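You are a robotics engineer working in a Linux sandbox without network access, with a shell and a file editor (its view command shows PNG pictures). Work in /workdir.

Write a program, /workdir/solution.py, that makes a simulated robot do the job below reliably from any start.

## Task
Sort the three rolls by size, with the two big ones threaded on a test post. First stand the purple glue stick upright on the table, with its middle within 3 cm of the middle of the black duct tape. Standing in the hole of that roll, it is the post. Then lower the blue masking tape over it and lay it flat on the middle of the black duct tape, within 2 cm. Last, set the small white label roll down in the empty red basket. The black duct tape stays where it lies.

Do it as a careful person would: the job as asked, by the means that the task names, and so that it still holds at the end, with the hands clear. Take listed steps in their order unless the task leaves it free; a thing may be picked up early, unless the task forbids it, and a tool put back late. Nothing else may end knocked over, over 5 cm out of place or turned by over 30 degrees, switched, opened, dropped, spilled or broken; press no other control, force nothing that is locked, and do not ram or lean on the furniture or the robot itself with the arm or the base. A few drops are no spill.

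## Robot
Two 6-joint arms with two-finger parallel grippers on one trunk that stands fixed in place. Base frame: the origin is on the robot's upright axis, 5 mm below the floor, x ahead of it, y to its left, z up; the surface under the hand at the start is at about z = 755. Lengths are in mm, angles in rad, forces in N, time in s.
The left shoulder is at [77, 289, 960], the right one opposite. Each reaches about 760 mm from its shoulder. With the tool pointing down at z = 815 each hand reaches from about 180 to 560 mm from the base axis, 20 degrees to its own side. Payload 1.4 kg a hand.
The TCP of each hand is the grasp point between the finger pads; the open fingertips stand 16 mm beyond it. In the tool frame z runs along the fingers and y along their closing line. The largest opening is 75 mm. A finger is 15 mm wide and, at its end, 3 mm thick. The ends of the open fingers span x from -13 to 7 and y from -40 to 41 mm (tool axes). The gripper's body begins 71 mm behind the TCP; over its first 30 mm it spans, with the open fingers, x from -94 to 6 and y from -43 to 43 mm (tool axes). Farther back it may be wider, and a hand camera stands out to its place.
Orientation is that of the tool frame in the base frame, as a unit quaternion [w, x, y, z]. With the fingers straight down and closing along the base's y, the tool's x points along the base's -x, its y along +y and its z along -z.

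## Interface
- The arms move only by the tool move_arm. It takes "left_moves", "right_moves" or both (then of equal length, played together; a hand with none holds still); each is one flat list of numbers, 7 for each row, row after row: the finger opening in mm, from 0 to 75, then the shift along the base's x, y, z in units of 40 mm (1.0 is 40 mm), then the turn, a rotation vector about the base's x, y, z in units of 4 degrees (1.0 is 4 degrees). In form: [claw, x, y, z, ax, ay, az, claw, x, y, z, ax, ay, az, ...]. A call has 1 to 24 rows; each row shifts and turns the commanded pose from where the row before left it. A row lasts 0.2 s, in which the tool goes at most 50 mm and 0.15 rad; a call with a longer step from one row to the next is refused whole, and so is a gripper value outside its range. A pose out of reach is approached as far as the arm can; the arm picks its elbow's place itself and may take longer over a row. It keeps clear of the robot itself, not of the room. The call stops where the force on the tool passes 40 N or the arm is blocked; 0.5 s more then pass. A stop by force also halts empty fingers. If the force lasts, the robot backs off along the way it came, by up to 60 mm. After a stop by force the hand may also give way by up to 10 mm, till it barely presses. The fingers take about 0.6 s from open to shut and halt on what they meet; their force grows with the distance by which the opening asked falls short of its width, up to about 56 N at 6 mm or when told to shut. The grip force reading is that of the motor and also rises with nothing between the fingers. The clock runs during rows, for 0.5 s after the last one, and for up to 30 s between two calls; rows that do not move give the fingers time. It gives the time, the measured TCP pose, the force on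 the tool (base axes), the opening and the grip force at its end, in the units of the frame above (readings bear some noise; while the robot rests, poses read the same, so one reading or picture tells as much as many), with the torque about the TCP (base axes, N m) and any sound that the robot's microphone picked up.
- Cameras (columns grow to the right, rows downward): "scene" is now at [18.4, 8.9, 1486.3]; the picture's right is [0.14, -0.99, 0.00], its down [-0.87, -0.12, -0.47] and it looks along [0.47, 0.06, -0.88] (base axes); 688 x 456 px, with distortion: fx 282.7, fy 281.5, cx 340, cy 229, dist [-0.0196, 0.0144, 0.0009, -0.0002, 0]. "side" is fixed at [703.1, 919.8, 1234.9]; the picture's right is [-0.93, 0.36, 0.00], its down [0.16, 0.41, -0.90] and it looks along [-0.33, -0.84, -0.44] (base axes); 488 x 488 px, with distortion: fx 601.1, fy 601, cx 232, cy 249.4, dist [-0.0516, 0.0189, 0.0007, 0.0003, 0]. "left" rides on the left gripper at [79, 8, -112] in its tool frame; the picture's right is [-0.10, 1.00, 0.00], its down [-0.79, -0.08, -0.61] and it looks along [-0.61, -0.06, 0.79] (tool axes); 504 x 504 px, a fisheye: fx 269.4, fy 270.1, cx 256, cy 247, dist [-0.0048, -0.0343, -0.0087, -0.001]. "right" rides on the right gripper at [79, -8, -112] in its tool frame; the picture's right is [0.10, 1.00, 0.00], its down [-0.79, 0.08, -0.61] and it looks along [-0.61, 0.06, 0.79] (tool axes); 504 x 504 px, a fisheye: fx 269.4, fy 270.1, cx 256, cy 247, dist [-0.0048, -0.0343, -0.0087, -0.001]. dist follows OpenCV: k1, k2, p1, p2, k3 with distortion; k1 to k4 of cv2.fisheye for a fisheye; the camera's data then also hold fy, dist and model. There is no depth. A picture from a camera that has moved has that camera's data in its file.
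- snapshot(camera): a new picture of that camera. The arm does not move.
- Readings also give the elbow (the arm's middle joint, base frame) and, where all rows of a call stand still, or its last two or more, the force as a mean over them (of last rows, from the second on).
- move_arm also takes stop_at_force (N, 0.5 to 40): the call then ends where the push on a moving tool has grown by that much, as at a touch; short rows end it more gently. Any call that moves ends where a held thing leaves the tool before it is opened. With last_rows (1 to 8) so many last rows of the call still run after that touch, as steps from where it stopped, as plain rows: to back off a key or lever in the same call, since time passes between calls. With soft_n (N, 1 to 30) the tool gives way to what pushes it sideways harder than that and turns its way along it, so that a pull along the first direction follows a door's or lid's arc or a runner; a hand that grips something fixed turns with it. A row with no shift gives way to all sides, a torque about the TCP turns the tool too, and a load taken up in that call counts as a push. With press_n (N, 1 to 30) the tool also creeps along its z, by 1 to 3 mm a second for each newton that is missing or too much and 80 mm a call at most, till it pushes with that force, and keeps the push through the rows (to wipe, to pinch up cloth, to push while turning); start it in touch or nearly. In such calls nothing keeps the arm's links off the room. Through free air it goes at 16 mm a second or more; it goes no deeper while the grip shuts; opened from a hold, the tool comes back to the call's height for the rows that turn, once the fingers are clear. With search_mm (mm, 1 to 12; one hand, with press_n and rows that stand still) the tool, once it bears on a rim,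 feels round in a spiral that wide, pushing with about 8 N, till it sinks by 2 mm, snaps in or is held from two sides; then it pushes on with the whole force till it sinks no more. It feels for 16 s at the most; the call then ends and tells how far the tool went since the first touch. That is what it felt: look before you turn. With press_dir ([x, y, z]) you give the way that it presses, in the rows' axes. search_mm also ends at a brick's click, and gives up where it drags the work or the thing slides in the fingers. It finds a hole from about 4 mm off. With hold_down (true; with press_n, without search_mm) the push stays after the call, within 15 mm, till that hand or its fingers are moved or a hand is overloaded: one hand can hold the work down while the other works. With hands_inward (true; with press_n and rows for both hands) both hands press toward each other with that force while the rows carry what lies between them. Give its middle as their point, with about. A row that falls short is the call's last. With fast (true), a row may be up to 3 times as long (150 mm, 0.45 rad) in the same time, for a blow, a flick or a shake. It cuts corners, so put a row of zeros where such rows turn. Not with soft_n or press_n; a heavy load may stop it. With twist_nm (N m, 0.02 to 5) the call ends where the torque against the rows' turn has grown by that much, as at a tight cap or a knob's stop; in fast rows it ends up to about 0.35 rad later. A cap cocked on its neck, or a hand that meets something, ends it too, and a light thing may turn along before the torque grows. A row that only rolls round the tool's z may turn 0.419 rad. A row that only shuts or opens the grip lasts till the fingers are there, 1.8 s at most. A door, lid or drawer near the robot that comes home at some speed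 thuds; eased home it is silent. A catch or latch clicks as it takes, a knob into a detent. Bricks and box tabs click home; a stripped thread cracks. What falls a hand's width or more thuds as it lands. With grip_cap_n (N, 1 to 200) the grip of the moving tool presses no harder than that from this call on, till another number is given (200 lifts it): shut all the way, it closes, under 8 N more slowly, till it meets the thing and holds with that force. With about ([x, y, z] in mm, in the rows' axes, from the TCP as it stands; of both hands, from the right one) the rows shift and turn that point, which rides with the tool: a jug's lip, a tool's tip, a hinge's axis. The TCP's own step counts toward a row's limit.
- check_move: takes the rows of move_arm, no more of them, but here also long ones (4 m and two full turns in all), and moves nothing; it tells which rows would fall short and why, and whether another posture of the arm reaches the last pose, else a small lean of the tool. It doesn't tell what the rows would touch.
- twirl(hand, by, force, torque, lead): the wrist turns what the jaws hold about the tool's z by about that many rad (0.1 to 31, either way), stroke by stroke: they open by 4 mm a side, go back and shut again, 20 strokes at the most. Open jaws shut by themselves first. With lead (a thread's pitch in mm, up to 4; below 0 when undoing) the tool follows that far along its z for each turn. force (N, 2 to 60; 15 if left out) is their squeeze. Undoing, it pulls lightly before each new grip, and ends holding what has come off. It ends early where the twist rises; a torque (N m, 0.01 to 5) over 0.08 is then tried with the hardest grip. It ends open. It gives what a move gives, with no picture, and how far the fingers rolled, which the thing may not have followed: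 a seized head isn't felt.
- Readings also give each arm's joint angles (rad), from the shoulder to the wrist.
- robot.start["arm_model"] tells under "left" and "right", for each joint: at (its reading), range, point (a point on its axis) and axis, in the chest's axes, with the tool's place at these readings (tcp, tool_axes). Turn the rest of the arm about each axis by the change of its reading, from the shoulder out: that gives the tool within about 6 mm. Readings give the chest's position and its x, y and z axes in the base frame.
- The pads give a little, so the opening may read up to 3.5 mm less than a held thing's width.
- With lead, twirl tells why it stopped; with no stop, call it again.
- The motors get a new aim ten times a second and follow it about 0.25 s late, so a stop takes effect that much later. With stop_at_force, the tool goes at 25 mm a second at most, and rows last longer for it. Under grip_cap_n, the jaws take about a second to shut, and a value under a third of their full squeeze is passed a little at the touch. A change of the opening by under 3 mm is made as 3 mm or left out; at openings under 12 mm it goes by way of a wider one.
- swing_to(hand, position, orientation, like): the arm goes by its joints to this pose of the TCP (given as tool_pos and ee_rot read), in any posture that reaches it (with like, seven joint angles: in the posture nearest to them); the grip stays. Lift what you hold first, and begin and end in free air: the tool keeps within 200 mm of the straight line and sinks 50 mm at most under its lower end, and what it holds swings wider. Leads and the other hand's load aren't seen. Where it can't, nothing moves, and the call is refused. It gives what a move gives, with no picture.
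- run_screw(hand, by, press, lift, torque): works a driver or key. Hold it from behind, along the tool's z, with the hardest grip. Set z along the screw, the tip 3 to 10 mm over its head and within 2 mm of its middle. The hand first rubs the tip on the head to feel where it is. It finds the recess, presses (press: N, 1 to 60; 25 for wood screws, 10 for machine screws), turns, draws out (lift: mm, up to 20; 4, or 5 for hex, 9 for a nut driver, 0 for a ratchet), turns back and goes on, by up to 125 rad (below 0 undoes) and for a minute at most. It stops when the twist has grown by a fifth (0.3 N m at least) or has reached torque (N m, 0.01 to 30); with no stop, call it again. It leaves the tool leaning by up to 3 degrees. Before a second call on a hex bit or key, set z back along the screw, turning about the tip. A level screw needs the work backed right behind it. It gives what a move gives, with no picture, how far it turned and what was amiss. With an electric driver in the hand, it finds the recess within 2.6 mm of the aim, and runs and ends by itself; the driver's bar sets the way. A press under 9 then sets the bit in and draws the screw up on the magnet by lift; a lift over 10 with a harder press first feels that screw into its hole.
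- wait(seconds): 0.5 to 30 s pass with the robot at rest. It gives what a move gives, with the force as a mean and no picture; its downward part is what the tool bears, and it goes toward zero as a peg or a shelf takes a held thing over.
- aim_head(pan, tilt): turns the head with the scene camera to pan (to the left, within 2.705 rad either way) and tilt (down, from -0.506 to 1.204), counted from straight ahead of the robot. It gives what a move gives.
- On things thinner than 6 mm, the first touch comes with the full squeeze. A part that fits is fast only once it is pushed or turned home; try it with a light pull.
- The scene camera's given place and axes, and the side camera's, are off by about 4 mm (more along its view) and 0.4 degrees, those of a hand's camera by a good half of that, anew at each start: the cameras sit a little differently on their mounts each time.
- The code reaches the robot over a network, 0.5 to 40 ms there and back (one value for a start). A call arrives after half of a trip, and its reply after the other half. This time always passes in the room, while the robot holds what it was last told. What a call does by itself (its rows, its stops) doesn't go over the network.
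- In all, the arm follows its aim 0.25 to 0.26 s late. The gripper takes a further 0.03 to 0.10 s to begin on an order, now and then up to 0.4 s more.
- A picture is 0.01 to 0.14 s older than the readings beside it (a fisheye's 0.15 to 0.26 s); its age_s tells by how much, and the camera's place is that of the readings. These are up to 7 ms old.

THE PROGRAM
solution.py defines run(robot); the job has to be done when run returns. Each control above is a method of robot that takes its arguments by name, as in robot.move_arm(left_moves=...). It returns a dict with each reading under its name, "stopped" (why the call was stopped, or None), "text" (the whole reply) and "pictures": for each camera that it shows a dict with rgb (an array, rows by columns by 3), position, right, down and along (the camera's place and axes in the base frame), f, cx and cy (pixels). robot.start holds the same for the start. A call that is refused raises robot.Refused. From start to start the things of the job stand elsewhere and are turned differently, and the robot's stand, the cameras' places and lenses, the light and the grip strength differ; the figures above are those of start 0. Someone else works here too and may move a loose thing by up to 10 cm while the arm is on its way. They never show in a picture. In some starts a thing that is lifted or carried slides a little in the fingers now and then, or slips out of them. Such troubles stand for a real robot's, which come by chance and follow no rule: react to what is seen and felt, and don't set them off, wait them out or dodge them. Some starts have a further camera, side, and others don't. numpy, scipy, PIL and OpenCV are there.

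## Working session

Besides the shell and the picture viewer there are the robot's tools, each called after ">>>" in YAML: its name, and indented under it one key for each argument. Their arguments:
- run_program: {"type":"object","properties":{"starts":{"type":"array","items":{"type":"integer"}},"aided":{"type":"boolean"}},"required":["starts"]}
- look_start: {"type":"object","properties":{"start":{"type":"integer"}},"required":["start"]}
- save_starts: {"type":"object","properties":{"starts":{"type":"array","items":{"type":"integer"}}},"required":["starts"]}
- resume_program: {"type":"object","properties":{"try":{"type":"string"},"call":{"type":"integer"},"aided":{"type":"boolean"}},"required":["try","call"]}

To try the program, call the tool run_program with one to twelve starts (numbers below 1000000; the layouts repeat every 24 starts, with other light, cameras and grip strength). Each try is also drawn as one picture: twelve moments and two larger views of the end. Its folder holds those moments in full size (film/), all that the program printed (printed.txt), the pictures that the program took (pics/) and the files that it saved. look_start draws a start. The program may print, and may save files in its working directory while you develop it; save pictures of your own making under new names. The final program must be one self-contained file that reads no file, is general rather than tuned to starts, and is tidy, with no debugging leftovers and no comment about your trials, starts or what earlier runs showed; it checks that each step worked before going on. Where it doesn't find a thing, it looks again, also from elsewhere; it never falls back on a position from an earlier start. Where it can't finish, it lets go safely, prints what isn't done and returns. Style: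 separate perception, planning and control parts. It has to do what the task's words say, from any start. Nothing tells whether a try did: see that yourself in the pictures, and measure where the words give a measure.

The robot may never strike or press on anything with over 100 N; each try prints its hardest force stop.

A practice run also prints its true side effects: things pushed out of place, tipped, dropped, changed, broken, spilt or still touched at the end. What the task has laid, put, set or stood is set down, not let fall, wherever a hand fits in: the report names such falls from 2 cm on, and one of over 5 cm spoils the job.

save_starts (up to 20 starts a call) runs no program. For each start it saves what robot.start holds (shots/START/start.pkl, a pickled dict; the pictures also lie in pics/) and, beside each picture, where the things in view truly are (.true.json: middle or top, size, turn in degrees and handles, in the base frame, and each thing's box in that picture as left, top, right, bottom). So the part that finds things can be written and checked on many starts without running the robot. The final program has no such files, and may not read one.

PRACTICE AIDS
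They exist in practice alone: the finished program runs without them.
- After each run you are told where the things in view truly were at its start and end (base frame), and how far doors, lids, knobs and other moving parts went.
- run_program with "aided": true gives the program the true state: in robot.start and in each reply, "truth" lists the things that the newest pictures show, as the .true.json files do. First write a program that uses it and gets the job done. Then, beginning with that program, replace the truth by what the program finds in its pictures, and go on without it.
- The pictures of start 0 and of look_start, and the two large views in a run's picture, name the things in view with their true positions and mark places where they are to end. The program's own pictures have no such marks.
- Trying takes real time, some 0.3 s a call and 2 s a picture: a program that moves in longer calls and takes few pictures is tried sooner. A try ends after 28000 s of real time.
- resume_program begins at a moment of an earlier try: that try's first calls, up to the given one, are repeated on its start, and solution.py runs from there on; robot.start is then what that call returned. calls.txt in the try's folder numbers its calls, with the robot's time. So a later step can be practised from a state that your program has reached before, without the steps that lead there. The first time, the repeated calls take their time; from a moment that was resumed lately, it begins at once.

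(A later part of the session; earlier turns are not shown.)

View /workdir/dev/ends.png

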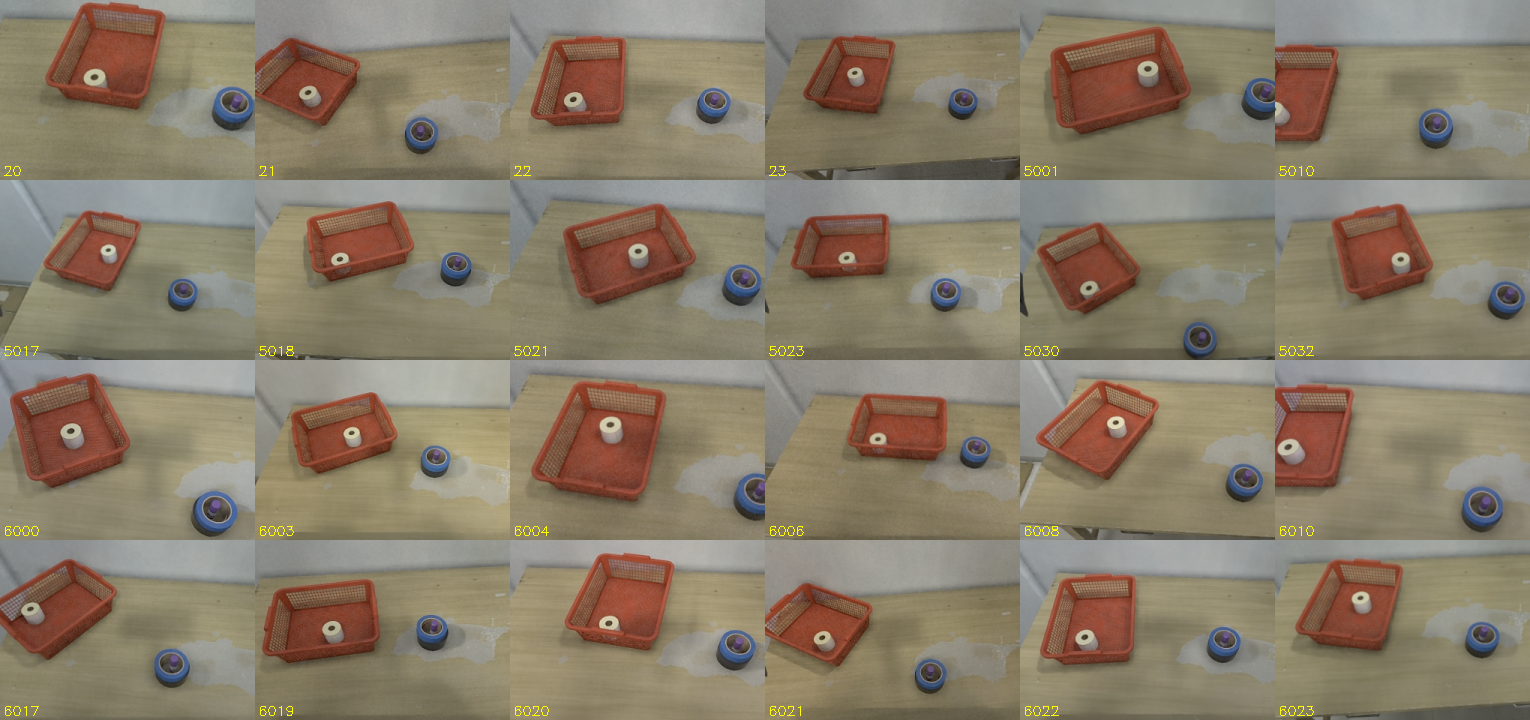

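```bash
cd /workdir && md5sum solution.py dev/final_v1.py && python3 -m py_compile solution.py && wc -l solution.py && grep -nE "open\(|pickle|truth|imwrite|\.save\(" solution.py; ls
```

```text
73766abdc950a3db0735ca75894bdddb  solution.py
73766abdc950a3db0735ca75894bdddb  dev/final_v1.py
1621 solution.py
__pycache__
dev
pics
runs
shots
solution.py
start0
```

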